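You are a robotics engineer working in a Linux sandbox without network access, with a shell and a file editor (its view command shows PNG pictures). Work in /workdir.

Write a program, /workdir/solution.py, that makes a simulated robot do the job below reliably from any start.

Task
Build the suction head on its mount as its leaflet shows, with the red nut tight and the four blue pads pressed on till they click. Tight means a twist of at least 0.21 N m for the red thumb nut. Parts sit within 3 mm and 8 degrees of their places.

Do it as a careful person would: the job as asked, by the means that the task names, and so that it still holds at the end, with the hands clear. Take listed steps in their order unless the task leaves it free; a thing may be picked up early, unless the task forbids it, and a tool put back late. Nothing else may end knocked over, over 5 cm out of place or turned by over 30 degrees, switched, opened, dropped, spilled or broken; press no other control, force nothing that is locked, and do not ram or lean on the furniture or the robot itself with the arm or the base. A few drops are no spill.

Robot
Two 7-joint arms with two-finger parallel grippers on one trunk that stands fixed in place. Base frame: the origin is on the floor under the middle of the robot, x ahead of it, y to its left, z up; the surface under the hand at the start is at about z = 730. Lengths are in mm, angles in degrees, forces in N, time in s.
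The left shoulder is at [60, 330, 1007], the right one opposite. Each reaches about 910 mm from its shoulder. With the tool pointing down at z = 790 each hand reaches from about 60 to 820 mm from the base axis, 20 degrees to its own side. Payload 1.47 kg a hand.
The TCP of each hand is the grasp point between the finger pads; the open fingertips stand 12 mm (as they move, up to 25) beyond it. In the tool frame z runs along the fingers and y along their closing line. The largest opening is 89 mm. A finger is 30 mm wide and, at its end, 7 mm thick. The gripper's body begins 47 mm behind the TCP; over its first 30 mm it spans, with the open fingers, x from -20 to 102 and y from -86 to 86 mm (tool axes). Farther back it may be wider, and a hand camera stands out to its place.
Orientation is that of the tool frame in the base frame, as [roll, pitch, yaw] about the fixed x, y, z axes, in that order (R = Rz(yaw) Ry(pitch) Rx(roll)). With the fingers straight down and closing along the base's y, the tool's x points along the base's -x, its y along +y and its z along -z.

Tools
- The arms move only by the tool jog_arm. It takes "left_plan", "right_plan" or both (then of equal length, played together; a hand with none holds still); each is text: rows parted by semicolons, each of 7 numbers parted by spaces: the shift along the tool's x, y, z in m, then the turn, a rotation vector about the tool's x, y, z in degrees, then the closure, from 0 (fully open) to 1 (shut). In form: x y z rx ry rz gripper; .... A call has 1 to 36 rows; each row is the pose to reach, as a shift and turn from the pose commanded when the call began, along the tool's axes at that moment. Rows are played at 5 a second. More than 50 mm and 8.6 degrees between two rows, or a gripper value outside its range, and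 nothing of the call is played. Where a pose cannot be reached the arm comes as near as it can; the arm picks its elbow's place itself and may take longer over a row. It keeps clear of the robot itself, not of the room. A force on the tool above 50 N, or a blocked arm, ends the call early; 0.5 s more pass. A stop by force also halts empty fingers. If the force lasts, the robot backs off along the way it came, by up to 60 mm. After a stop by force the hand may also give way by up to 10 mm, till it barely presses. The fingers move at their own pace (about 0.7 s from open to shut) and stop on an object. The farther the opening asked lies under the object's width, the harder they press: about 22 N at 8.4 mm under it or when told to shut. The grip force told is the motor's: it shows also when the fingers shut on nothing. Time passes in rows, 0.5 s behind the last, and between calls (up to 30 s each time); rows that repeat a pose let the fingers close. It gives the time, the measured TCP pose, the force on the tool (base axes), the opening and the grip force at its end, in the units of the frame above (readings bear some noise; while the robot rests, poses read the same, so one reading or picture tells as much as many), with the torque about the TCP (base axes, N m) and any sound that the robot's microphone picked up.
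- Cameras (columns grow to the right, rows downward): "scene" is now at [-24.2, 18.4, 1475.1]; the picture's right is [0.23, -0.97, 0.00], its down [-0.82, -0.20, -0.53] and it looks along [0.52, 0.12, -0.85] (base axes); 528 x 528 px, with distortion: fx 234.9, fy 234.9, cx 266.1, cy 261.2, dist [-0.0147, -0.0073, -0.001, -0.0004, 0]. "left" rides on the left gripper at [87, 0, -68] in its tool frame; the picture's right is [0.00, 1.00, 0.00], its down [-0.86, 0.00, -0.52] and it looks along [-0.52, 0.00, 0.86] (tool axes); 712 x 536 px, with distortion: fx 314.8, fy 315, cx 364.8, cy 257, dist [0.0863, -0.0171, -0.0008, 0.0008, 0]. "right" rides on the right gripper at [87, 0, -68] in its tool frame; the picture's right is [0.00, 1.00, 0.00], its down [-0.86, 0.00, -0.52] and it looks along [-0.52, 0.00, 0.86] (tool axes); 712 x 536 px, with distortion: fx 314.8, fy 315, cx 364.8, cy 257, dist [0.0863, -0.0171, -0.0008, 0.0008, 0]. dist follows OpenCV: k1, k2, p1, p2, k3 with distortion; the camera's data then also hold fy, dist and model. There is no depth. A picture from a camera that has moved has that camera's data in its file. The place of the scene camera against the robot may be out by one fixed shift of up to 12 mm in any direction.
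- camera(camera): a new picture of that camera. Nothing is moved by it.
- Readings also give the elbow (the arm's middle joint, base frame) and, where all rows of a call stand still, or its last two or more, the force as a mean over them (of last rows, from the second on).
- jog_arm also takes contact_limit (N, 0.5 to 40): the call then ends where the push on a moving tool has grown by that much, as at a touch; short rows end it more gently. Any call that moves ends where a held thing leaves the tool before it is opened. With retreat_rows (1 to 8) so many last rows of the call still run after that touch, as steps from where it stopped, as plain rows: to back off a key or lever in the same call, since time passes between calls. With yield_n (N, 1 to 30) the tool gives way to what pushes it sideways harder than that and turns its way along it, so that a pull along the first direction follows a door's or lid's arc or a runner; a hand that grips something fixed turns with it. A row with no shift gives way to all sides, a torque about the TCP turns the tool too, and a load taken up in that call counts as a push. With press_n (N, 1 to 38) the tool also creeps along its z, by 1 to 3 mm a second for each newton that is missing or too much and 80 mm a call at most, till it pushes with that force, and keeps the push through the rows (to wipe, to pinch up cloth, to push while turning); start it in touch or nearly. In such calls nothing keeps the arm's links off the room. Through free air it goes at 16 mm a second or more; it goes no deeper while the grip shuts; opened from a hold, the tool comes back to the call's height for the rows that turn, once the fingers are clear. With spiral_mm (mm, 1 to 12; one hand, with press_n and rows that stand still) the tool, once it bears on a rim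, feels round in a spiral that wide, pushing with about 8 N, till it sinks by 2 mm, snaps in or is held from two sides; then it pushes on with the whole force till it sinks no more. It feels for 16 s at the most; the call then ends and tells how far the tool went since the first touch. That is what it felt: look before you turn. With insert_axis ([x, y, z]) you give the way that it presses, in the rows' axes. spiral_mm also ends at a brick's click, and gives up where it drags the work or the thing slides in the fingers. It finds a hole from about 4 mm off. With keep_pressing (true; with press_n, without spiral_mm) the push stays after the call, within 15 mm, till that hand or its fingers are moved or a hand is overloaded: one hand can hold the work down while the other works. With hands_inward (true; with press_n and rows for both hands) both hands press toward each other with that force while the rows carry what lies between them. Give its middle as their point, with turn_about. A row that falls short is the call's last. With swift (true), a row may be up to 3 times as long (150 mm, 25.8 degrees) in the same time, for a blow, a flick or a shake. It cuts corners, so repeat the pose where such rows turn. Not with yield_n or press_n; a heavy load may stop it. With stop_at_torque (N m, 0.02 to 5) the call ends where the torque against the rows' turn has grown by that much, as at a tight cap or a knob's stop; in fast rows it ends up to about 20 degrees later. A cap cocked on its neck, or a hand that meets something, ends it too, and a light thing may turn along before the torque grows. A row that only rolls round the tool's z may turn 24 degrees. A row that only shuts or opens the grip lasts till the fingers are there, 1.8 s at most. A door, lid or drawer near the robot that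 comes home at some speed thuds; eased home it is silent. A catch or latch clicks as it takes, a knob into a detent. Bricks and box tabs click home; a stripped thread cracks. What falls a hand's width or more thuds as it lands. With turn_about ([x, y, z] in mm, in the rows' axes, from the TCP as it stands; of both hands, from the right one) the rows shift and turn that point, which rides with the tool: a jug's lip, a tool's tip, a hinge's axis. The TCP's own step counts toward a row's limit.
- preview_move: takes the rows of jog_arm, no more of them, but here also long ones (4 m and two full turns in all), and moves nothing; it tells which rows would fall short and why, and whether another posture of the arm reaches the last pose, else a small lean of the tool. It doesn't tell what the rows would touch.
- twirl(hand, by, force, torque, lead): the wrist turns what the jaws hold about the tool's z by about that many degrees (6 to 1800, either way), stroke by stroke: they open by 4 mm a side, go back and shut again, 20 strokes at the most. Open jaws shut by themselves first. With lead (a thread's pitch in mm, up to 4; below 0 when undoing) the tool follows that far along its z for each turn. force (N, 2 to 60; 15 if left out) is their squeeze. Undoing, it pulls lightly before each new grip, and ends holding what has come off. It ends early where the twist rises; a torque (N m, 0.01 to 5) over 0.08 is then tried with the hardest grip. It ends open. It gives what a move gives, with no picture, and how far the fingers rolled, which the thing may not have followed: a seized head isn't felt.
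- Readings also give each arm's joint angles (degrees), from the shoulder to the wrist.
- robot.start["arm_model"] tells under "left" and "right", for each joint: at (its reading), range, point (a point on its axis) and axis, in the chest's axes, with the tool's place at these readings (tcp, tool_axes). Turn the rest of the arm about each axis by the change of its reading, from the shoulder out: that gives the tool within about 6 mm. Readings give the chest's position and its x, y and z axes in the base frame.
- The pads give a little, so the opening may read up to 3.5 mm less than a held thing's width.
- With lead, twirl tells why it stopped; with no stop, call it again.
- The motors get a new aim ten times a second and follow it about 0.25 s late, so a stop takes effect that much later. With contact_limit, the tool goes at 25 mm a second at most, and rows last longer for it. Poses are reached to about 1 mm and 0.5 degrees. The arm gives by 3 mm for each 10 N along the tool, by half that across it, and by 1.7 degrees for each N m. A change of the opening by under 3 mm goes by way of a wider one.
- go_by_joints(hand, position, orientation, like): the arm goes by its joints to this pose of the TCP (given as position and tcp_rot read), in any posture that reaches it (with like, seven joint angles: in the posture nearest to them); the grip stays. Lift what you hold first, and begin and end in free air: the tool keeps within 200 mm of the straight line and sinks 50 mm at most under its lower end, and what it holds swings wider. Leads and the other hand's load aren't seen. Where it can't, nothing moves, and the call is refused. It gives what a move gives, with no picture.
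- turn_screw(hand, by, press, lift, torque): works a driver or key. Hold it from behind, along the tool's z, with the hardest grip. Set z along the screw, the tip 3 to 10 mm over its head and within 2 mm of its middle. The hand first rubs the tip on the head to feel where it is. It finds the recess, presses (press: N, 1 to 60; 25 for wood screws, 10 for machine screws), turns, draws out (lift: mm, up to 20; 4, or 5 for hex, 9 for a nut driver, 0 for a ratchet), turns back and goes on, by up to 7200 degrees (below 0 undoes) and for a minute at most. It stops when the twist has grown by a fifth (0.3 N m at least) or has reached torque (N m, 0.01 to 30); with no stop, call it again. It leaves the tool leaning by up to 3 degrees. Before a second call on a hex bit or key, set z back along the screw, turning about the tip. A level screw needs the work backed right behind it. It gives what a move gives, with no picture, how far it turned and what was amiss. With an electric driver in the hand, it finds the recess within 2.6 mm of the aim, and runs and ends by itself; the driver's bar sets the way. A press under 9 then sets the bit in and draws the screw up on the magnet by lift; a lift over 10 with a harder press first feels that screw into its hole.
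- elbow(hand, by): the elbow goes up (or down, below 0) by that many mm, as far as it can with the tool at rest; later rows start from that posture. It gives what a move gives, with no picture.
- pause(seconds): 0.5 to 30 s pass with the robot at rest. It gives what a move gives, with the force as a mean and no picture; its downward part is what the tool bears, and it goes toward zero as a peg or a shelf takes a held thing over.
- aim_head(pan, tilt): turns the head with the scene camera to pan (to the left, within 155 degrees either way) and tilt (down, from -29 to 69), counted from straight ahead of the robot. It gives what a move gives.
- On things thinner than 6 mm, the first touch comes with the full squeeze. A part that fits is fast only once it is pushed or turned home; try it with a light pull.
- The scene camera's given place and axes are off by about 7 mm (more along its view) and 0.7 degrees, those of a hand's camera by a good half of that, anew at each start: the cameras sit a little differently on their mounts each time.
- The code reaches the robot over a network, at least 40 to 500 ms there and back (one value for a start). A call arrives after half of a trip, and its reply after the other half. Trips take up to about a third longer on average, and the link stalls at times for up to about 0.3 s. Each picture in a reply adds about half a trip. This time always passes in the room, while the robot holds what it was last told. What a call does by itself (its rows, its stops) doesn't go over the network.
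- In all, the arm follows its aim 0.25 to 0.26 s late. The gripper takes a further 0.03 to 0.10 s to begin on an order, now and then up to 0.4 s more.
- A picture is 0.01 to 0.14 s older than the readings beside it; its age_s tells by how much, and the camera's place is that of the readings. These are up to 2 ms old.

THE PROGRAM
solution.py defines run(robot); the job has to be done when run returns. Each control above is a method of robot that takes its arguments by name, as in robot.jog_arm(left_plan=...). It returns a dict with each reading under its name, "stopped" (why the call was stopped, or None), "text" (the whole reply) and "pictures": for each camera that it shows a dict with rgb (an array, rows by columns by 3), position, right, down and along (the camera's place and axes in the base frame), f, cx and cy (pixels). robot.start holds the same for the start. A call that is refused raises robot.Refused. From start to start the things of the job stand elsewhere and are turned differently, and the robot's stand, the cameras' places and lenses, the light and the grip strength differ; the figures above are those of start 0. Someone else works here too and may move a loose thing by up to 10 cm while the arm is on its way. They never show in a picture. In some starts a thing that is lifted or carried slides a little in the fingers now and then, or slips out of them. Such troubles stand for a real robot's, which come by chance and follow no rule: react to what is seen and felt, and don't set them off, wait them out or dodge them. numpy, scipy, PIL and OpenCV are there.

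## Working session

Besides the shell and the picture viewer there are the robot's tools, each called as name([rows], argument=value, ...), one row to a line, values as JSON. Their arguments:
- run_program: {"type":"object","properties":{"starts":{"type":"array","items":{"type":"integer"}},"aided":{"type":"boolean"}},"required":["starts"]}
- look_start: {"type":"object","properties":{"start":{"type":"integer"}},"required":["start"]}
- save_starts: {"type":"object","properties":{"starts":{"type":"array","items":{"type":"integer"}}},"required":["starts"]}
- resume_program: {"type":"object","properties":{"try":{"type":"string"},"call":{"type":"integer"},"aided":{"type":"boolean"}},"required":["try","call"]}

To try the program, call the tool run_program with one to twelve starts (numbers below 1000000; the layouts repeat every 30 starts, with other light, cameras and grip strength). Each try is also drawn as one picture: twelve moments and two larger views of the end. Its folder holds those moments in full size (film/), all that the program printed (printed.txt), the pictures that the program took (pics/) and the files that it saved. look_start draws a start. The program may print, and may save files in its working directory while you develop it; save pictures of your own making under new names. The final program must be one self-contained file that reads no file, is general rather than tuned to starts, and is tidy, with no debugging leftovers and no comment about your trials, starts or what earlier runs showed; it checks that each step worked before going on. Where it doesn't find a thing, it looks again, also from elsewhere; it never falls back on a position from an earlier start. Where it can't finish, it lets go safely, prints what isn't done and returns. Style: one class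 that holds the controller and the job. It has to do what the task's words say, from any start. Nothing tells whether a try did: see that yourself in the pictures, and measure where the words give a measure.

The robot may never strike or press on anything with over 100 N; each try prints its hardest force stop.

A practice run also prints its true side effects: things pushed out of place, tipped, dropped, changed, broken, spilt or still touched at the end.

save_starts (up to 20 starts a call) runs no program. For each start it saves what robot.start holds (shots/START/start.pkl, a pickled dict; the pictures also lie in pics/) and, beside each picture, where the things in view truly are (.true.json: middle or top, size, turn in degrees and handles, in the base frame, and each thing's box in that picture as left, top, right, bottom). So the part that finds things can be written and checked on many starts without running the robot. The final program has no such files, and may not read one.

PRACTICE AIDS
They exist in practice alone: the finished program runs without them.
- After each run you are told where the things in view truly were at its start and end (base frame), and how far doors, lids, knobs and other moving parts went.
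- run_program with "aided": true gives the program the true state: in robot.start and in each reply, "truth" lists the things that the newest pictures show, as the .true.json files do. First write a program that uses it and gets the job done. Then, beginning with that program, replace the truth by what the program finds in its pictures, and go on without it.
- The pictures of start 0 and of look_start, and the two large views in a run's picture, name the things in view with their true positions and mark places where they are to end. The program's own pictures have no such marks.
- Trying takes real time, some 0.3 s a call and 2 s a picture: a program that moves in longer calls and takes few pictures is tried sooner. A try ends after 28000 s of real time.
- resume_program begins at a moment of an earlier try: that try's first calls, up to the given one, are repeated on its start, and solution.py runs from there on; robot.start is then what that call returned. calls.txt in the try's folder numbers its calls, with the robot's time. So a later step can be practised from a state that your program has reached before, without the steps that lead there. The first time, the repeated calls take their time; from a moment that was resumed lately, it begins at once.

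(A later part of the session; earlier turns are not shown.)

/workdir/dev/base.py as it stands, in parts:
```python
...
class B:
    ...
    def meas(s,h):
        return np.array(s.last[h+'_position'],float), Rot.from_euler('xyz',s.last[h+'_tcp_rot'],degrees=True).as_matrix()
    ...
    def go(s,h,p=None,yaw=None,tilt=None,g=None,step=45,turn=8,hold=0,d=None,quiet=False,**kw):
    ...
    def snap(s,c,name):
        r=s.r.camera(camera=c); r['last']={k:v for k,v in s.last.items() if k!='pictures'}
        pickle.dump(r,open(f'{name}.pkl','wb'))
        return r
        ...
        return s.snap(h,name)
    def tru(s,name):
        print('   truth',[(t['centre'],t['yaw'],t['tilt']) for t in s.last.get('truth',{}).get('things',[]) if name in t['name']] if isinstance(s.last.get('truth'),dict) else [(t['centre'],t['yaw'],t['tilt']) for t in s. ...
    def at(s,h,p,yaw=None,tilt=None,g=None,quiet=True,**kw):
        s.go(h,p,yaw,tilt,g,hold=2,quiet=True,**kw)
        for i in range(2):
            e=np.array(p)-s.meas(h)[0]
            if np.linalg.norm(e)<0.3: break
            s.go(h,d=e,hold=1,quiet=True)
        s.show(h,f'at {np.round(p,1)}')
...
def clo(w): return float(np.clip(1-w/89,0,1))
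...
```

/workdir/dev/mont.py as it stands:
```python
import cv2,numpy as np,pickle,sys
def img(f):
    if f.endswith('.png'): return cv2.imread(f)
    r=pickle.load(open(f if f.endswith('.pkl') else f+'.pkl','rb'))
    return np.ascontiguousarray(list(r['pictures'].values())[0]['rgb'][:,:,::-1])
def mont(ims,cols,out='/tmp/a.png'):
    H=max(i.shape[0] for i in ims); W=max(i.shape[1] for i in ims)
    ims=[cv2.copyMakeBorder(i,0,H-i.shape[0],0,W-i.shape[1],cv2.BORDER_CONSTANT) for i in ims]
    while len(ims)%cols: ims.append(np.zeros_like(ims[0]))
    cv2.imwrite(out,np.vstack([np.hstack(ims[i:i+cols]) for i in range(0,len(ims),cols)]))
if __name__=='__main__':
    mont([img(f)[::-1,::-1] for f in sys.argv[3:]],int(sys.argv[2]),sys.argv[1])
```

View /tmp/a.png

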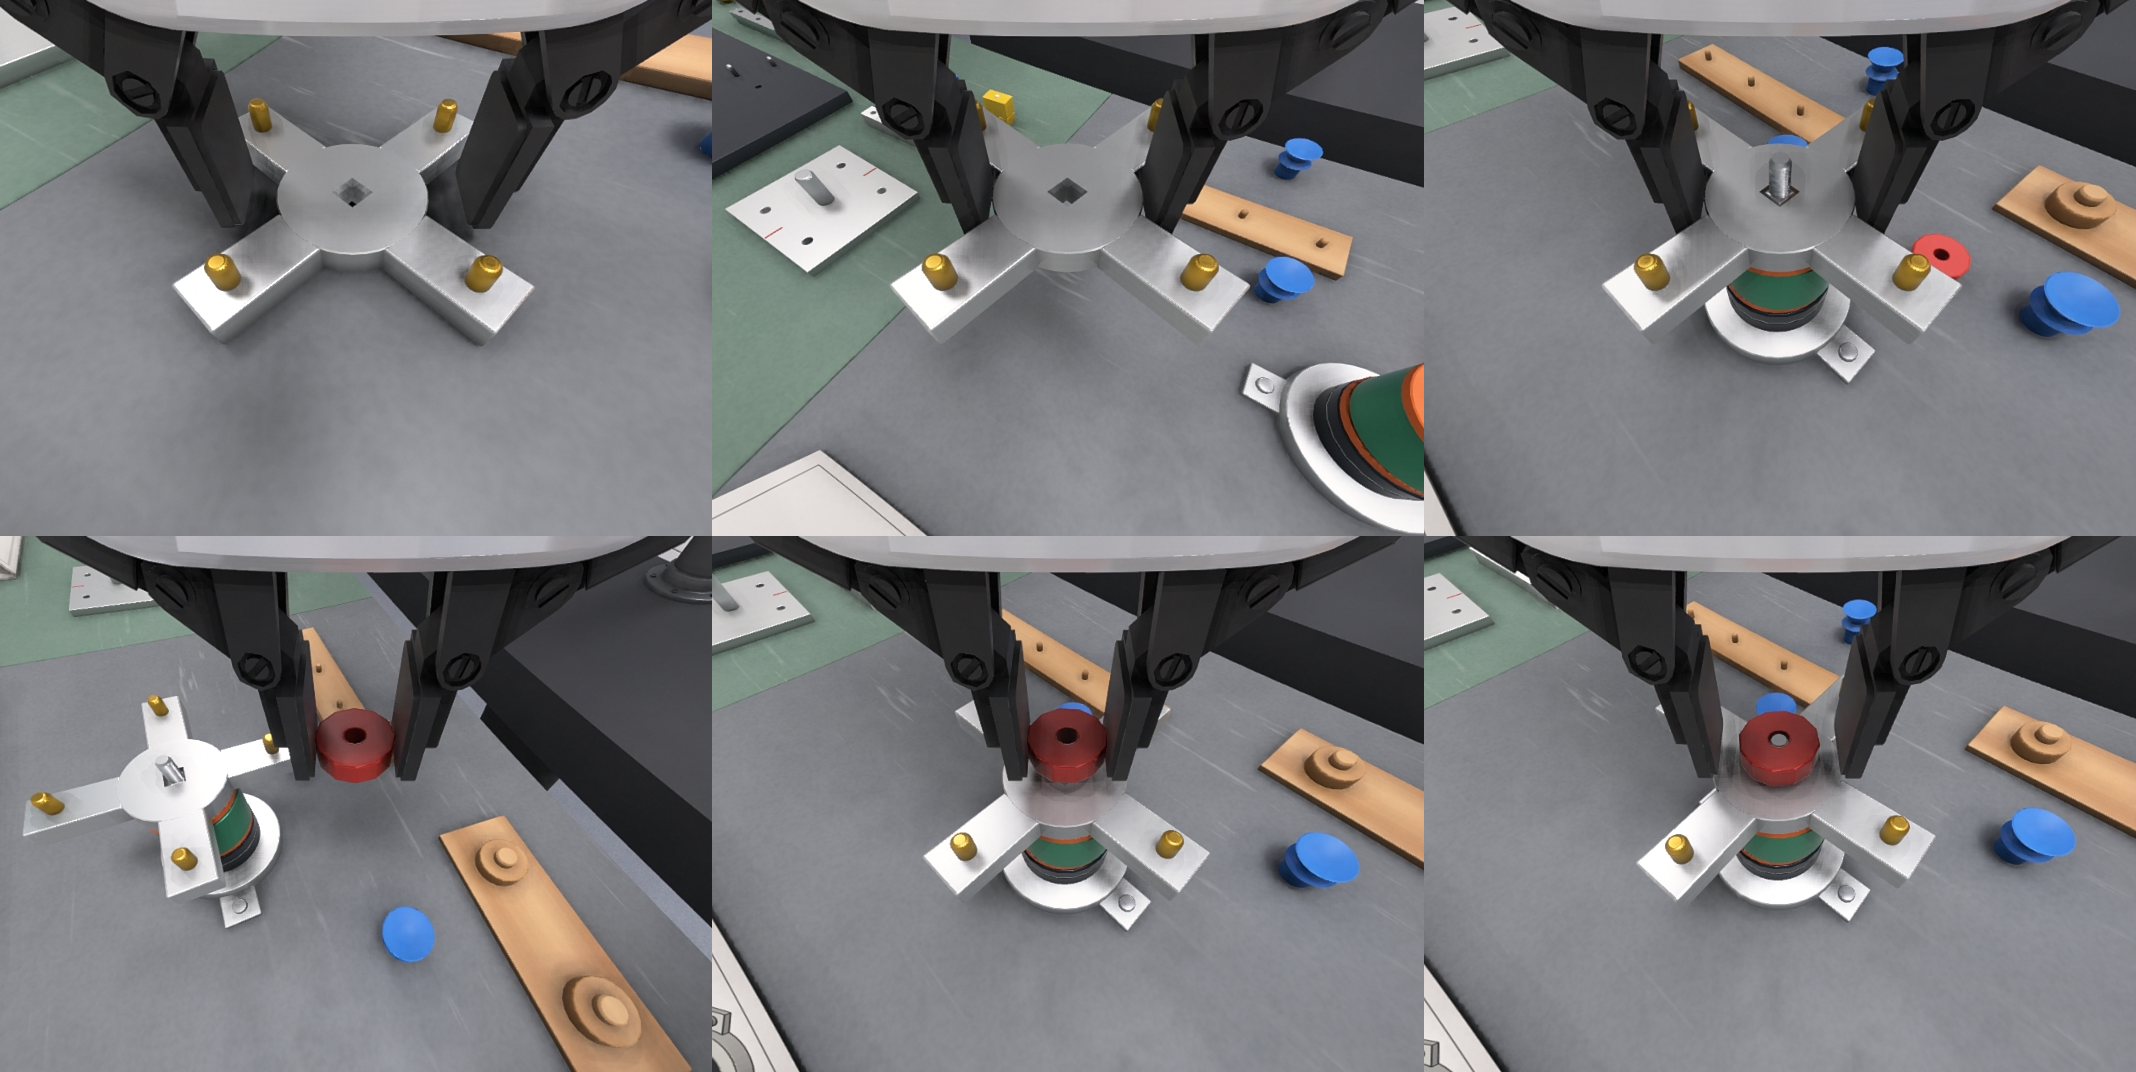

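```bash
cd /workdir; cat dev/base.py > solution.py; cat >> solution.py <<'E'
def run(robot):
    b=B(robot); h='right'
    b.go(h,g=1,hold=3)
    y=b.cmd[h][1]
    for i in range(4):
        b.go(h,yaw=y-1.5*(i+1),hold=4)
    b.go(h,yaw=y,hold=2); b.go(h,g=clo(50),hold=2); b.go(h,[*M,920],tilt=0); b.snap(h,'n_done'); b.tru('nut')
    def pad(P,yaw,T,yaw2,tipz,name,off=(0,0)):
        z=tipz+24.6
        b.go(h,[*P,900],yaw,0,g=clo(50),quiet=True)
        b.at(h,[*P,810]); b.snap(h,name+'above')
        b.at(h,[*P,z],step=15)
        b.go(h,g=1,hold=3)
        b.go(h,[*P,900],hold=3); b.snap(h,name+'lift'); b.tru('pad')
        T=np.array(T)+off
        b.go(h,[*T,900],yaw2,quiet=True); b.at(h,[*T,828+z-730]); b.snap(h,name+'over')
        b.go(h,d=[0,0,-18],step=2,contact_limit=4); b.tru('pad')
        for f in (6,10,15,20,28):
            b.go(h,hold=6,press_n=f); b.tru('pad'); b.tru('coupling')
            if 'click' in b.last['text']: break
        b.snap(h,name+'on')
        b.go(h,d=[0,0,f*0.3],hold=3); b.go(h,d=[0,0,1.5],hold=3)
        b.go(h,g=clo(45),hold=2); b.go(h,[*T,920],quiet=True); b.snap(h,name+'done'); b.tru('pad'); b.tru('coupling')
    pad([419.3,63.1],20,[495.5,72.5],0,735,'p0')
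E
```

```text
(no output)
```

resume_program(try="009_start0", call=176, aided=true)

```text
start 0: the program ran to its end; ended at 436 s after 37 calls; force stops 0; side effects: none; picture: runs/010_start0/film.png
truly, at the start (base frame, mm): black coupling middle [557.0, 247.0, 773.0], turned -83.0 degrees; orange seal middle [322.0, 311.0, 748.0], turned -94.0 degrees; orange seal middle [317.0, 221.0, 748.0], turned -94.0 degrees; white filter middle [430.0, 331.0, 745.0], turned 166.0 degrees; green filter sleeve middle [587.0, 113.0, 745.0], turned -97.0 degrees; silver cross middle [531.0, -53.0, 741.0], turned 167.0 degrees; red thumb nut middle [414.0, 182.0, 737.0], turned 38.0 degrees; blue suction pad middle [565.0, 345.0, 743.0], turned 147.0 degrees; blue suction pad middle [419.0, 63.0, 743.0], turned -109.0 degrees; blue suction pad middle [403.0, 241.0, 743.0], turned -126.0 degrees; blue suction pad middle [276.0, 42.0, 743.0], turned 165.0 degrees; black holder ring middle [488.0, 497.0, 740.0], turned 90.0 degrees; black thumb nut middle [410.0, 502.0, 737.0], turned 90.0 degrees; black holder ring middle [570.0, 497.0, 740.0], turned 90.0 degrees; black holder ring middle [488.0, 577.0, 740.0], turned 90.0 degrees; dock sign middle [335.0, 540.0, 757.0], turned -90.0 degrees
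truly, at the end (base frame, mm): black coupling middle [495.0, 128.0, 785.0], turned -88.0 degrees; orange seal middle [496.0, 128.0, 799.0], turned -91.0 degrees; orange seal middle [495.0, 127.0, 764.0], turned -91.0 degrees; green filter sleeve middle [495.0, 129.0, 782.0], turned -94.0 degrees; silver cross middle [495.0, 127.0, 813.0], turned -178.0 degrees; red thumb nut middle [495.0, 128.0, 821.0], turned -36.0 degrees; blue suction pad middle [565.0, 345.0, 743.0], turned 147.0 degrees; blue suction pad middle [497.0, 73.0, 828.0], turned -136.0 degrees; blue suction pad middle [403.0, 241.0, 743.0], turned -126.0 degrees; blue suction pad middle [276.0, 42.0, 743.0], turned 165.0 degrees; pad board middle [360.0, -7.0, 737.0], turned -90.0 degrees; dock sign middle [335.0, 540.0, 757.0], turned -90.0 degrees; black thumb nut middle [410.0, 502.0, 737.0], turned 90.0 degrees; sign foot middle [335.0, 540.0, 739.0], turned -90.0 degrees; seal board middle [319.0, 266.0, 741.0], turned -94.0 degrees; black holder ring middle [488.0, 497.0, 740.0], turned 90.0 degrees
0 0 at [495.9, 71.8, 838.4] [-179.8, 0.0, 0.2] F [-1.3, 1.1, 5.3] T [0.12, 0.05, 0.08] w 28.2 22.0 j7 45.7 t 421.6
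   truth [([565.0, 345.0, 743.0], 147.0, 0), ([497.0, 72.0, 830.0], -134.0, 3), ([403.0, 241.0, 743.0], -126.0, 0), ([276.0, 42.0, 743.0], 165.0, 0), ([360.0, -7.0, 737.0], -90.0, 0)]
   truth [([495.0, 128.0, 785.0], -88.0, 0)]
r to [495.9  71.8 838.4] 0.2 -0 at [496.0, 71.9, 838.3] [-179.6, 0.0, 0.3] F [-3.1, -2.3, 10.5] T [0.11, 0.11, 0.14] w 28.2 21.7 j7 45.5 t 423.6
   truth [([565.0, 345.0, 743.0], 147.0, 0), ([497.0, 72.0, 829.0], -134.0, 3), ([403.0, 241.0, 743.0], -126.0, 0), ([276.0, 42.0, 743.0], 165.0, 0), ([360.0, -7.0, 737.0], -90.0, 0)]
   truth [([495.0, 128.0, 785.0], -88.0, 0)]
r to [496.   71.9 838.3] 0.3 -0 at [496.2, 72.6, 838.2] [180.0, -0.1, 0.3] F [-3.3, -2.7, 13.2] T [0.19, 0.14, 0.15] w 28.2 22.1 j7 45.8 t 425.6
   truth [([565.0, 345.0, 743.0], 147.0, 0), ([497.0, 73.0, 830.0], -134.0, 3), ([403.0, 241.0, 743.0], -126.0, 0), ([276.0, 42.0, 743.0], 165.0, 0), ([360.0, -7.0, 737.0], -90.0, 0)]
   truth [([495.0, 128.0, 785.0], -88.0, 0)]
r to [496.2  72.6 838.2] 0.3 0 at [496.4, 72.7, 838.0] [-179.8, -0.1, 0.5] F [-6.1, -4.4, 20.4] T [0.25, 0.25, 0.18] w 28.8 22.0 j7 45.5 t 427.5
   truth [([565.0, 345.0, 743.0], 147.0, 0), ([498.0, 73.0, 829.0], -134.0, 3), ([403.0, 241.0, 743.0], -126.0, 0), ([276.0, 42.0, 743.0], 165.0, 0), ([360.0, -7.0, 737.0], -90.0, 0)]
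   truth [([495.0, 128.0, 785.0], -88.0, 0)]
r to [496.4  72.7 838. ] 0.5 0 at [496.7, 73.0, 837.7] [-179.5, -0.2, 0.7] F [-10.0, -7.6, 28.3] T [0.28, 0.34, 0.32] w 28.8 21.5 j7 45.2 t 429.5
   truth [([565.0, 345.0, 743.0], 147.0, 0), ([498.0, 73.0, 829.0], -134.0, 3), ([403.0, 241.0, 743.0], -126.0, 0), ([276.0, 42.0, 743.0], 165.0, 0), ([360.0, -7.0, 737.0], -90.0, 0)]
   truth [([495.0, 128.0, 785.0], -88.0, 0)]
r to [496.7  73.  846.1] 0.7 0 at [496.6, 73.1, 838.4] [179.4, -0.1, 0.5] F [-4.5, -3.3, 16.0] T [0.22, 0.16, 0.16] w 28.8 21.5 j7 46.0 t 431.0
r to [496.7  73.  847.6] 0.7 0 at [496.6, 72.7, 838.6] [179.3, -0.1, 0.4] F [-3.6, -1.8, 13.2] T [0.16, 0.1, 0.13] w 28.3 21.9 j7 46.1 t 432.4
r to [496.7  73.  847.6] 0.7 0 at [496.5, 72.7, 838.9] [179.3, 0.0, 0.4] F [0.7, -0.5, 0.8] T [-0.01, -0.02, -0.02] w 44.8 0.1 j7 46.1 t 434.7
   truth [([565.0, 345.0, 743.0], 147.0, 0), ([497.0, 73.0, 828.0], -136.0, 0), ([403.0, 241.0, 743.0], -126.0, 0), ([276.0, 42.0, 743.0], 165.0, 0), ([360.0, -7.0, 737.0], -90.0, 0)]
   truth [([495.0, 128.0, 785.0], -88.0, 0)]
```

```bash
cd /workdir/runs/010_start0; cat printed.txt | cut -c1-200 | head -30; python3 /workdir/dev/mont.py /tmp/a.png 3 n_done p0lift p0over p0on p0done
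```

```text
r to [494.8 128.5 845.1] 31.5 0 at [494.8, 128.5, 845.2] [179.8, -0.2, 31.5] F [-0.2, -0.5, 0.2] T [0.0, 0.0, 0.01] w 31.5 21.7 j7 20.3 t 389.8
r to [494.8 128.5 845.1] 30.0 0 at [494.7, 128.5, 845.2] [179.8, -0.2, 30.0] F [0.2, 0.2, 0.1] T [-0.02, 0.01, 0.04] w 31.5 21.8 j7 21.7 t 391.4
r to [494.8 128.5 845.1] 28.5 0 at [495.2, 128.5, 845.3] [179.8, -0.1, 28.6] F [-2.6, -1.4, 0.2] T [-0.01, 0.06, 0.07] w 31.5 22.1 j7 22.9 t 393.0
r to [494.8 128.5 845.1] 27.0 0 at [495.3, 128.4, 845.2] [179.8, -0.1, 27.2] F [-0.7, -0.9, 0.4] T [0.01, -0.05, 0.2] w 31.5 21.5 j7 24.3 t 394.6
r to [494.8 128.5 845.1] 25.5 0 at [495.2, 128.4, 845.2] [179.8, -0.1, 25.9] F [-0.7, -0.4, -0.6] T [-0.01, -0.01, 0.18] w 31.5 21.8 j7 25.4 t 396.2
r to [494.8 128.5 845.1] 31.5 0 at [495.2, 128.4, 845.2] [179.8, -0.1, 31.4] F [0.5, 0.1, 0.4] T [0.01, -0.02, -0.04] w 31.5 21.7 j7 20.4 t 397.4
r to [494.8 128.5 845.1] 31.5 0 at [495.2, 128.4, 845.2] [179.8, -0.2, 31.4] F [0.3, -0.5, -0.9] T [-0.03, 0.01, 0.02] w 49.9 0.1 j7 20.4 t 398.8
r to [495.1 128.1 920. ] 31.5 0 at [493.7, 127.1, 918.9] [179.9, -0.2, 31.4] F [0.3, 0.1, 0.3] T [0.01, 0.01, 0.0] w 49.6 0.0 j7 19.6 t 399.9
   truth [([495.0, 128.0, 821.0], -36.0, 0)]
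r at [419.3  63.1 810. ] at [419.9, 61.9, 809.8] [179.9, 0.1, 20.0] F [-0.1, -1.0, -0.3] T [0.01, 0.03, 0.01] w 49.6 0.0 j7 32.3 t 404.9
r at [419.3  63.1 759.6] at [418.9, 64.0, 759.2] [179.9, 0.1, 20.0] F [-0.4, 0.4, 0.4] T [0.04, 0.04, 0.01] w 49.6 0.2 j7 33.7 t 408.8
r to [418.2  63.8 759.3] 20.0 0 at [419.0, 63.8, 759.4] [179.9, 0.1, 20.0] F [0.3, 0.3, -0.3] T [0.02, 0.02, 0.0] w 29.1 21.9 j7 33.7 t 410.6
r to [419.3  63.1 900. ] 20.0 0 at [421.0, 62.4, 901.7] [179.9, 0.1, 20.0] F [1.2, -0.3, 0.2] T [-0.02, -0.02, -0.06] w 28.2 22.2 j7 30.4 t 412.6
   truth [([565.0, 345.0, 743.0], 147.0, 0), ([422.0, 63.0, 890.0], -114.0, 2), ([403.0, 241.0, 743.0], -126.0, 0), ([276.0, 42.0, 743.0], 165.0, 0), ([360.0, -7.0, 737.0], -90.0, 0)]
r at [495.5  72.5 857.6] at [495.4, 71.9, 857.5] [179.9, 0.0, 0.1] F [0.4, -0.5, -0.1] T [-0.01, 0.0, 0.03] w 28.2 21.3 j7 45.8 t 417.1
r to [495.3  71.7 839.6] -0.0 0 at [495.6, 71.3, 840.3] [-180.0, -0.1, 0.1] F [0.4, 1.9, -0.1] T [0.08, -0.03, 0.01] w 28.2 21.3 j7 45.9 t 419.6
   truth [([565.0, 345.0, 743.0], 147.0, 0), ([497.0, 72.0, 831.0], -135.0, 3), ([403.0, 241.0, 743.0], -126.0, 0), ([276.0, 42.0, 743.0], 165.0, 0), ([360.0, -7.0, 737.0], -90.0, 0)]
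r to [495.3  71.7 839.6] -0.0 0 at [495.9, 71.8, 838.4] [-179.8, 0.0, 0.2] F [-1.3, 1.1, 5.3] T [0.12, 0.05, 0.08] w 28.2 22.0 j7 45.7 t 421.6
   truth [([565.0, 345.0, 743.0], 147.0, 0), ([497.0, 72.0, 830.0], -134.0, 3), ([403.0, 241.0, 743.0], -126.0, 0), ([276.0, 42.0, 743.0], 165.0, 0), ([360.0, -7.0, 737.0], -90.0, 0)]
   truth [([495.0, 128.0, 785.0], -88.0, 0)]
r to [495.9  71.8 838.4] 0.2 -0 at [496.0, 71.9, 838.3] [-179.6, 0.0, 0.3] F [-3.1, -2.3, 10.5] T [0.11, 0.11, 0.14] w 28.2 21.7 j7 45.5 t 423.6
   truth [([565.0, 345.0, 743.0], 147.0, 0), ([497.0, 72.0, 829.0], -134.0, 3), ([403.0, 241.0, 743.0], -126.0, 0), ([276.0, 42.0, 743.0], 165.0, 0), ([360.0, -7.0, 737.0], -90.0, 0)]
   truth [([495.0, 128.0, 785.0], -88.0, 0)]
r to [496.   71.9 838.3] 0.3 -0 at [496.2, 72.6, 838.2] [180.0, -0.1, 0.3] F [-3.3, -2.7, 13.2] T [0.19, 0.14, 0.15] w 28.2 22.1 j7 45.8 t 425.6
   truth [([565.0, 345.0, 743.0], 147.0, 0), ([497.0, 73.0, 830.0], -134.0, 3), ([403.0, 241.0, 743.0], -126.0, 0), ([276.0, 42.0, 743.0], 165.0, 0), ([360.0, -7.0, 737.0], -90.0, 0)]
   truth [([495.0, 128.0, 785.0], -88.0, 0)]
r to [496.2  72.6 838.2] 0.3 0 at [496.4, 72.7, 838.0] [-179.8, -0.1, 0.5] F [-6.1, -4.4, 20.4] T [0.25, 0.25, 0.18] w 28.8 22.0 j7 45.5 t 427.5
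   truth [([565.0, 345.0, 743.0], 147.0, 0), ([498.0, 73.0, 829.0], -134.0, 3), ([403.0, 241.0, 743.0], -126.0, 0), ([276.0, 42.0, 743.0], 165.0, 0), ([360.0, -7.0, 737.0], -90.0, 0)]
   truth [([495.0, 128.0, 785.0], -88.0, 0)]
r to [496.4  72.7 838. ] 0.5 0 at [496.7, 73.0, 837.7] [-179.5, -0.2, 0.7] F [-10.0, -7.6, 28.3] T [0.28, 0.34, 0.32] w 28.8 21.5 j7 45.2 t 429.5
```

View /tmp/a.png

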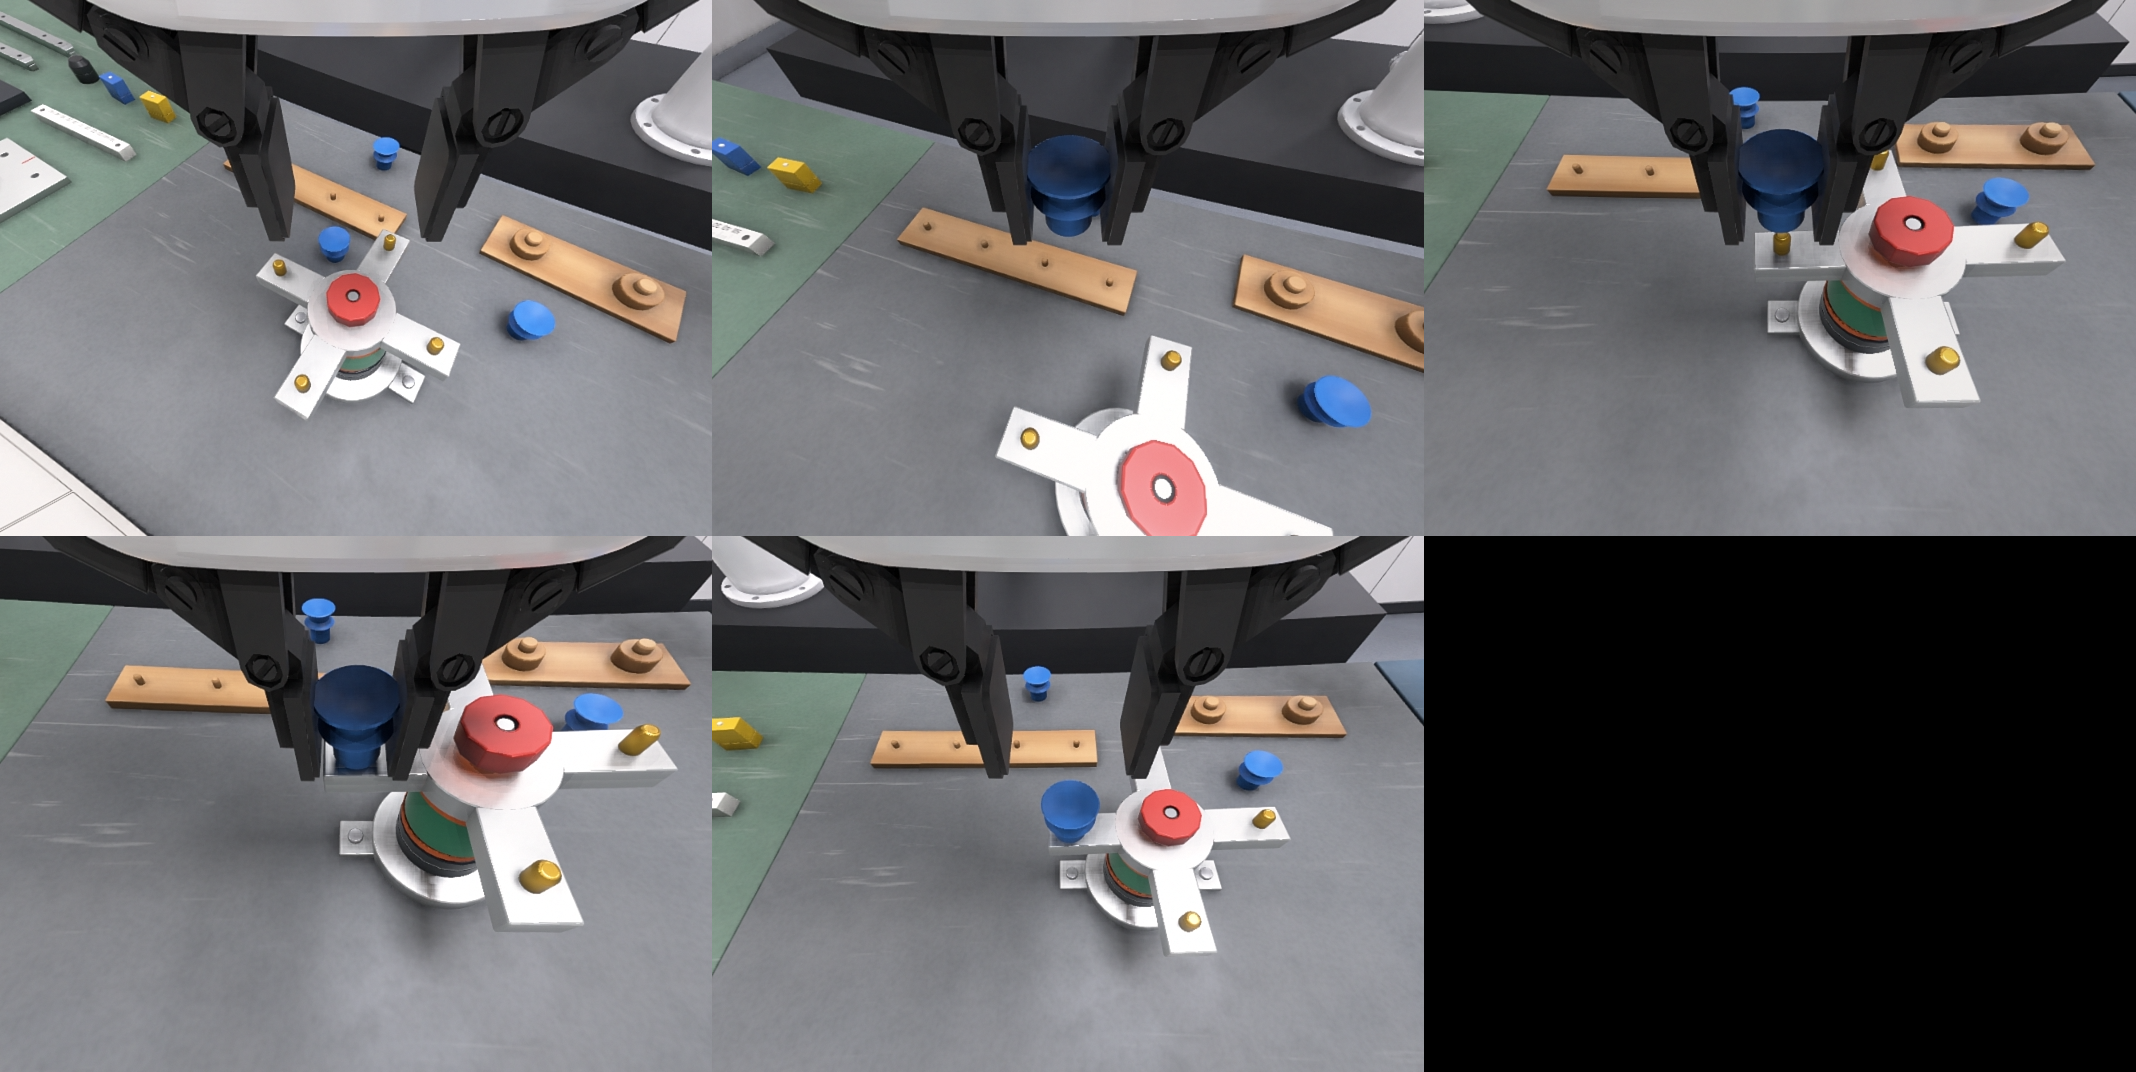

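```bash
cd /workdir; python3 - <<'E'
s=open('dev/base.py').read()
i=s.index("    def tru("); j=s.index("    def at(")
s=s[:i]+'''    def tru(s,name,near=None):
        T=s.last.get('truth',[]); T=T.get('things',[]) if isinstance(T,dict) else T
        T=[t for t in T if name in t['name'] and 'black thumb' not in t['name']]
        if near is not None: T=sorted(T,key=lambda t:np.linalg.norm(np.array(t['centre'])-s.meas(near)[0]))[:1]
        print('   truth',name,[(t['centre'],t['yaw'],t['tilt']) for t in T], '' if near is None or not T else np.round(s.meas(near)[1].T@(np.array(T[0]['centre'])-s.meas(near)[0]),1))
'''+s[j:]
open('dev/base.py','w').write(s)
E
cat dev/base.py > solution.py; cat >> solution.py <<'E'
def run(robot):
    b=B(robot); h='right'
    b.go(h,g=1,hold=3)
    y=b.cmd[h][1]
    for a in [3,6,9,12,20,30,45,60,75,90,110,130]:
        b.go(h,yaw=y-a,turn=4,hold=4,quiet=True); print(a,b.last[h+'_wrist_torque'],b.last[h+'_contact_force'],b.last[h+'_grip_width'],b.last[h+'_tcp_rot'],b.last['stopped']); b.tru('nut')
        if abs(b.last[h+'_wrist_torque'][2])>0.45: break
    b.go(h,yaw=b.cmd[h][1]+1.5,hold=2); b.go(h,g=clo(50),hold=2); b.go(h,[*M,920],tilt=0,quiet=True)
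    def pad(P,yaw,T,yaw2,tipz,name,g=1,off=(0,0)):
        z=tipz+24.6
        b.go(h,[*P,900],yaw,0,g=clo(50),quiet=True)
        b.go(h,[*P,z+8],quiet=True); b.at(h,[*P,z],step=15)
        b.go(h,g=g,hold=3); b.tru('suction pad',h)
        b.go(h,[*P,900],hold=3); b.snap(h,name+'lift'); b.tru('suction pad',h)
        T=np.array(T)+off
        b.go(h,[*T,900],yaw2,quiet=True); b.at(h,[*T,828+z-730]); b.snap(h,name+'over'); b.tru('suction pad',h)
        b.go(h,d=[0,0,-25],step=2,contact_limit=4); b.tru('suction pad',h)
        for f in (6,10,15,20,28):
            b.go(h,hold=6,press_n=f); b.tru('suction pad',h)
            if 'click' in b.last['text']: print(b.last.keys()); break
        b.snap(h,name+'on')
        b.go(h,d=[0,0,f*0.5],hold=3)
        b.go(h,g=clo(45),hold=2); b.go(h,[*T,920],quiet=True); b.snap(h,name+'done'); b.tru('suction pad',h); b.tru('coupling')
    pad([419.3,63.1],20,[495,72.5],90,742,'p0')
    pad([403.5,241],20,[440,128],0,748,'p1',g=clo(25))
E
```

```text
(no output)
```

resume_program(try="009_start0", call=176, aided=true)

```text
start 0: the program ran to its end; ended at 484 s after 64 calls; force stops 0; side effects: none; picture: runs/011_start0/film.png
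truly, at the start (base frame, mm): black coupling middle [557.0, 247.0, 773.0], turned -83.0 degrees; orange seal middle [322.0, 311.0, 748.0], turned -94.0 degrees; orange seal middle [317.0, 221.0, 748.0], turned -94.0 degrees; white filter middle [430.0, 331.0, 745.0], turned 166.0 degrees; green filter sleeve middle [587.0, 113.0, 745.0], turned -97.0 degrees; silver cross middle [531.0, -53.0, 741.0], turned 167.0 degrees; red thumb nut middle [414.0, 182.0, 737.0], turned 38.0 degrees; blue suction pad middle [565.0, 345.0, 743.0], turned 147.0 degrees; blue suction pad middle [419.0, 63.0, 743.0], turned -109.0 degrees; blue suction pad middle [403.0, 241.0, 743.0], turned -126.0 degrees; blue suction pad middle [276.0, 42.0, 743.0], turned 165.0 degrees; black holder ring middle [488.0, 497.0, 740.0], turned 90.0 degrees; black thumb nut middle [410.0, 502.0, 737.0], turned 90.0 degrees; black holder ring middle [570.0, 497.0, 740.0], turned 90.0 degrees; black holder ring middle [488.0, 577.0, 740.0], turned 90.0 degrees; dock sign middle [335.0, 540.0, 757.0], turned -90.0 degrees
truly, at the end (base frame, mm): black coupling middle [495.0, 128.0, 785.0], turned -90.0 degrees; green filter sleeve middle [495.0, 129.0, 782.0], turned -97.0 degrees; silver cross middle [495.0, 128.0, 813.0], turned 180.0 degrees; red thumb nut middle [495.0, 128.0, 821.0], turned -41.0 degrees; blue suction pad middle [565.0, 345.0, 743.0], turned 147.0 degrees; blue suction pad middle [449.0, -45.0, 743.0], turned 154.0 degrees; blue suction pad middle [373.0, 124.0, 745.0], turned -81.0 degrees; blue suction pad middle [276.0, 42.0, 743.0], turned 165.0 degrees; pad board middle [360.0, -7.0, 737.0], turned -90.0 degrees; dock sign middle [335.0, 540.0, 757.0], turned -90.0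 degrees; black thumb nut middle [410.0, 502.0, 737.0], turned 90.0 degrees; sign foot middle [335.0, 540.0, 739.0], turned -90.0 degrees; seal board middle [319.0, 266.0, 741.0], turned -94.0 degrees; black holder ring middle [488.0, 497.0, 740.0], turned 90.0 degrees; black thumb nut middle [410.0, 577.0, 737.0], turned 90.0 degrees; black holder ring middle [488.0, 577.0, 740.0], turned 90.0 degrees
2  0.3 28.6]
r to [403.5 241.  900. ] 20.0 0 at [403.3, 239.3, 879.8] [179.2, 0.5, 19.6] F [-0.3, -0.4, 0.1] T [-0.01, -0.02, 0.02] w 29.5 9.0 j7 41.2 t 461.5
   truth suction pad [([403.0, 239.0, 851.0], -126.0, 1)] [-0.1 -0.2 28.8]
r at [440.  128.  870.6] at [440.0, 128.8, 870.5] [179.1, 0.0, -0.4] F [0.3, 0.1, -0.7] T [0.01, 0.03, 0.0] w 29.3 8.3 j7 51.3 t 466.0
   truth suction pad [([431.0, 129.0, 850.0], -141.0, 28)] [-9.  -0.5 20.5]
r to [442.6 131.3 865.2] 0.0 0 at [440.1, 130.8, 849.3] [179.1, 0.1, -0.4] F [0.3, -0.7, 1.2] T [-0.01, 0.04, 0.01] w 29.3 7.7 j7 51.5 t 469.5
      ["stopped in row 13 (right hand): the force on the tool changed by as much as was asked; the commanded pose now lies on the row's line, as far along as the tool got"]
   truth suction pad [([431.0, 130.0, 830.0], -140.0, 30)] [-9.1  0.6 19.3]
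r to [440.1 130.8 849.3] -0.4 -0 at [439.8, 131.1, 847.9] [-179.7, 0.1, -0.5] F [-1.1, -0.7, 6.7] T [-0.03, 0.01, -0.02] w 29.3 7.7 j7 50.9 t 471.4
   truth suction pad [([430.0, 131.0, 829.0], -138.0, 34)] [-9.8  0.3 18.9]
r to [439.8 131.1 847.9] -0.5 -0 at [440.5, 131.2, 841.9] [-180.0, -0.2, -0.5] F [0.1, -1.0, 6.4] T [-0.04, -0.01, 0.01] w 28.7 6.8 j7 51.2 t 473.4
   truth suction pad [([429.0, 132.0, 829.0], -131.0, 39)] [-11.6  -0.7  12.9]
r to [440.5 131.2 841.9] -0.5 0 at [439.8, 131.6, 825.0] [-180.0, -0.1, -0.4] F [-1.1, -0.1, 6.2] T [0.0, 0.03, -0.01] w 28.4 6.5 j7 51.3 t 475.4
   truth suction pad [([425.0, 131.0, 829.0], -124.0, 46)] [-14.8   0.7  -4. ]
r to [439.8 131.6 825. ] -0.4 0 at [441.1, 129.7, 806.2] [179.9, 0.0, -0.5] F [0.7, 0.2, 2.3] T [0.0, 0.04, -0.04] w 24.3 0.1 j7 51.2 t 477.1
      ['stopped in row 6 (right hand): the held thing left the tool; the commanded pose is now the measured one']
   truth suction pad [([438.0, 129.0, 834.0], -126.0, 61)] [ -3.1   0.8 -27.8]
r to [441.1 129.7 806.2] -0.5 0 at [436.3, 136.2, 786.6] [-179.5, -0.8, -0.4] F [-11.7, -4.4, 26.6] T [-0.09, -0.34, -0.17] w 25.8 3.3 j7 52.1 t 479.1
   truth suction pad [([422.0, 137.0, 821.0], -91.0, 97)] [-13.8  -1.  -34.6]
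r to [436.3 136.2 800.6] -0.4 1 at [436.8, 131.5, 787.7] [179.6, 0.1, -0.4] F [-4.9, 1.7, 5.5] T [-0.02, 0.04, 0.04] w 25.0 1.2 j7 51.6 t 480.6
r to [436.3 136.2 800.6] -0.4 1 at [436.8, 131.3, 788.8] [179.6, 0.2, -0.4] F [0.3, -0.2, 0.5] T [0.02, -0.02, -0.03] w 44.7 0.1 j7 51.6 t 482.9
   truth suction pad [([387.0, 114.0, 746.0], -169.0, 51)] [-57.8   8.2 158.2]
   truth coupling [([495.0, 128.0, 785.0], -90.0, 0)]
```

```bash
cd /workdir/runs/011_start0; cat printed.txt | cut -c1-200 | head -64
```

```text
r to [494.8 128.5 845.1] 31.5 0 at [494.8, 128.5, 845.2] [179.8, -0.2, 31.5] F [-0.2, -0.5, 0.2] T [0.0, 0.0, 0.01] w 31.5 21.7 j7 20.3 t 389.8
3 [-0.02, 0.01, 0.06] [0.7, -0.1, 0.1] 31.5 [179.8, -0.2, 28.8] None
   truth nut [([495.0, 128.0, 821.0], -40.0, 0)] 
6 [0.01, 0.01, 0.18] [-0.5, -0.3, -0.3] 31.5 [179.8, -0.2, 26.0] None
   truth nut [([495.0, 128.0, 821.0], -41.0, 0)] 
9 [0.0, -0.03, 0.19] [-0.3, -0.9, 0.4] 31.8 [179.8, -0.2, 22.7] None
   truth nut [([495.0, 128.0, 821.0], -41.0, 0)] 
12 [-0.03, 0.02, 0.17] [-0.3, 0.6, -0.6] 31.8 [179.8, -0.2, 19.8] None
   truth nut [([495.0, 128.0, 821.0], -41.0, 0)] 
20 [0.03, 0.0, 0.07] [-0.2, 0.3, -0.6] 31.4 [179.9, -0.2, 11.6] None
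   truth nut [([495.0, 128.0, 821.0], -41.0, 0)] 
30 [-0.03, 0.01, 0.19] [-0.3, 0.4, -0.4] 31.2 [179.9, -0.1, 2.0] None
   truth nut [([495.0, 128.0, 821.0], -42.0, 0)] 
45 [0.04, -0.02, 0.16] [-1.1, -0.4, 0.6] 31.9 [-180.0, -0.1, -13.2] None
   truth nut [([495.0, 128.0, 821.0], -42.0, 0)] 
60 [0.01, 0.05, 0.16] [-1.0, 0.2, 1.2] 30.8 [179.9, 0.1, -28.0] None
   truth nut [([495.0, 128.0, 821.0], -42.0, 0)] 
75 [0.0, -0.02, 0.17] [0.1, -0.2, 0.1] 31.9 [-179.9, -0.1, -43.2] None
   truth nut [([495.0, 128.0, 821.0], -43.0, 0)] 
90 [0.01, 0.01, 0.18] [0.3, 1.3, 0.4] 30.8 [180.0, 0.0, -58.1] None
   truth nut [([495.0, 128.0, 821.0], -43.0, 0)] 
110 [0.01, 0.0, 0.13] [0.0, -0.3, -0.1] 31.2 [180.0, -0.1, -78.5] None
   truth nut [([495.0, 128.0, 821.0], -43.0, 0)] 
130 [0.03, 0.0, 0.2] [-0.5, 1.0, 0.4] 31.2 [180.0, -0.1, -98.0] None
   truth nut [([495.0, 128.0, 821.0], -43.0, 0)] 
r to [494.8 128.5 845.1] -97.0 0 at [495.2, 128.0, 845.0] [180.0, -0.1, -97.1] F [-0.6, 0.5, 0.3] T [0.02, 0.02, -0.02] w 31.2 21.8 j7 138.8 t 414.7
r to [494.8 128.5 845.1] -97.0 0 at [495.2, 128.0, 845.0] [180.0, -0.1, -97.1] F [-0.8, 0.3, -0.3] T [0.01, -0.02, 0.05] w 49.9 0.0 j7 138.8 t 416.1
r at [419.3  63.1 766.6] at [419.6, 62.4, 766.0] [180.0, -0.1, 19.8] F [0.1, -1.1, 0.3] T [0.01, 0.01, 0.01] w 49.9 0.0 j7 30.8 t 425.2
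r to [420.   62.5 766.2] 20.0 0 at [419.7, 62.5, 766.3] [180.0, -0.2, 19.8] F [0.4, 0.3, 0.5] T [0.01, -0.03, -0.02] w 29.3 21.9 j7 30.8 t 427.1
   truth suction pad [([420.0, 62.0, 744.0], -110.0, 2)] [ 0.   0.6 22.3]
r to [419.3  63.1 900. ] 20.0 0 at [420.3, 63.0, 899.6] [180.0, -0.2, 19.8] F [0.1, 0.2, -0.7] T [0.02, 0.02, -0.02] w 29.3 22.0 j7 29.4 t 428.8
   truth suction pad [([420.0, 63.0, 877.0], -110.0, 2)] [-0.4 -0.1 22.6]
r at [495.   72.5 864.6] at [495.1, 71.6, 865.1] [179.9, 0.1, 89.9] F [-1.6, 0.0, 0.7] T [-0.01, 0.0, 0.0] w 28.8 21.8 j7 -42.3 t 434.5
   truth suction pad [([496.0, 71.0, 842.0], -43.0, 2)] [-0.6  0.9 23.1]
r to [495.3  72.2 840.2] 90.0 0 at [495.1, 71.9, 859.9] [179.9, 0.1, 89.9] F [0.3, -0.3, 0.4] T [0.0, 0.04, -0.04] w 28.8 22.0 j7 -42.2 t 436.4
      ["stopped in row 6 (right hand): the force on the tool changed by as much as was asked; the commanded pose now lies on the row's line, as far along as the tool got"]
   truth suction pad [([496.0, 72.0, 837.0], -43.0, 2)] [ 0.1  0.9 22.9]
r to [495.1  71.9 859.9] 89.9 -0 at [495.5, 72.2, 859.8] [179.9, 0.0, 89.9] F [-1.1, -1.4, 6.0] T [-0.03, 0.1, 0.05] w 28.8 21.8 j7 -42.2 t 438.4
   truth suction pad [([496.0, 72.0, 837.0], -43.0, 2)] [-0.2  0.5 22.8]
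r to [495.5  72.2 859.8] 89.9 0 at [497.1, 72.6, 859.2] [-179.8, -0.1, 89.9] F [-2.6, -1.9, 9.4] T [-0.06, 0.14, -0.01] w 28.8 22.4 j7 -42.5 t 440.4
   truth suction pad [([497.0, 72.0, 837.0], -43.0, 2)] [-0.6 -0.  22.2]
r to [497.1  72.6 859.2] 89.9 0 at [497.2, 71.5, 848.0] [-180.0, 0.1, 89.8] F [0.3, -1.9, 4.5] T [-0.14, 0.0, 0.03] w 28.8 22.8 j7 -42.1 t 442.4
   truth suction pad [([497.0, 66.0, 828.0], -42.0, 22)] [-5.5 -0.2 20. ]
r to [497.2  71.5 848. ] 89.8 -0 at [498.6, 73.9, 838.2] [179.8, -0.6, 90.1] F [-2.9, -5.8, 21.8] T [0.03, 0.38, 0.12] w 28.4 22.0 j7 -42.4 t 444.4
   truth suction pad [([498.0, 65.0, 821.0], -37.0, 43)] [-9.1 -0.7 17.1]
r to [498.6  73.9 838.2] 90.1 1 at [499.1, 74.3, 838.1] [-179.9, -0.9, 90.5] F [-4.7, -7.8, 29.0] T [0.06, 0.51, 0.29] w 28.4 21.8 j7 -43.2 t 446.3
   truth suction pad [([499.0, 65.0, 821.0], -36.0, 44)] [-9.6 -0.2 17. ]
r to [499.1  74.3 852.1] 90.5 1 at [496.6, 73.4, 837.8] [-179.9, -0.4, 90.2] F [-0.7, -0.6, 7.1] T [0.09, 0.07, 0.08] w 28.4 21.7 j7 -42.4 t 447.9
r to [499.1  74.3 852.1] 90.5 1 at [496.5, 73.6, 838.0] [-179.9, -0.5, 90.1] F [-0.9, -0.8, 0.2] T [0.0, -0.03, 0.02] w 45.2 0.0 j7 -42.4 t 449.7
   truth suction pad [([463.0, -50.0, 745.0], 145.0, 63)] [-121.2  -29.3  155. ]
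   truth coupling [([495.0, 128.0, 785.0], -90.0, 0)] 
r at [403.5 241.  772.6] at [404.2, 240.9, 772.6] [179.2, 0.5, 19.6] F [0.6, 1.1, -0.1] T [0.01, -0.04, -0.01] w 50.5 0.0 j7 41.5 t 457.9
r to [404.9 243.9 793.5] 20.0 0 at [404.2, 240.8, 772.6] [179.2, 0.5, 19.6] F [-0.4, -0.4, -0.4] T [0.01, -0.02, 0.02] w 29.5 9.0 j7 41.5 t 459.7
   truth suction pad [([404.0, 240.0, 744.0], -126.0, 1)] [-0.2  0.3 28.6]
r to [403.5 241.  900. ] 20.0 0 at [403.3, 239.3, 879.8] [179.2, 0.5, 19.6] F [-0.3, -0.4, 0.1] T [-0.01, -0.02, 0.02] w 29.5 9.0 j7 41.2 t 461.5
   truth suction pad [([403.0, 239.0, 851.0], -126.0, 1)] [-0.1 -0.2 28.8]
r at [440.  128.  870.6] at [440.0, 128.8, 870.5] [179.1, 0.0, -0.4] F [0.3, 0.1, -0.7] T [0.01, 0.03, 0.0] w 29.3 8.3 j7 51.3 t 466.0
   truth suction pad [([431.0, 129.0, 850.0], -141.0, 28)] [-9.  -0.5 20.5]
r to [442.6 131.3 865.2] 0.0 0 at [440.1, 130.8, 849.3] [179.1, 0.1, -0.4] F [0.3, -0.7, 1.2] T [-0.01, 0.04, 0.01] w 29.3 7.7 j7 51.5 t 469.5
      ["stopped in row 13 (right hand): the force on the tool changed by as much as was asked; the commanded pose now lies on the row's line, as far along as the tool got"]
   truth suction pad [([431.0, 130.0, 830.0], -140.0, 30)] [-9.1  0.6 19.3]
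r to [440.1 130.8 849.3] -0.4 -0 at [439.8, 131.1, 847.9] [-179.7, 0.1, -0.5] F [-1.1, -0.7, 6.7] T [-0.03, 0.01, -0.02] w 29.3 7.7 j7 50.9 t 471.4
   truth suction pad [([430.0, 131.0, 829.0], -138.0, 34)] [-9.8  0.3 18.9]
r to [439.8 131.1 847.9] -0.5 -0 at [440.5, 131.2, 841.9] [-180.0, -0.2, -0.5] F [0.1, -1.0, 6.4] T [-0.04, -0.01, 0.01] w 28.7 6.8 j7 51.2 t 473.4
```

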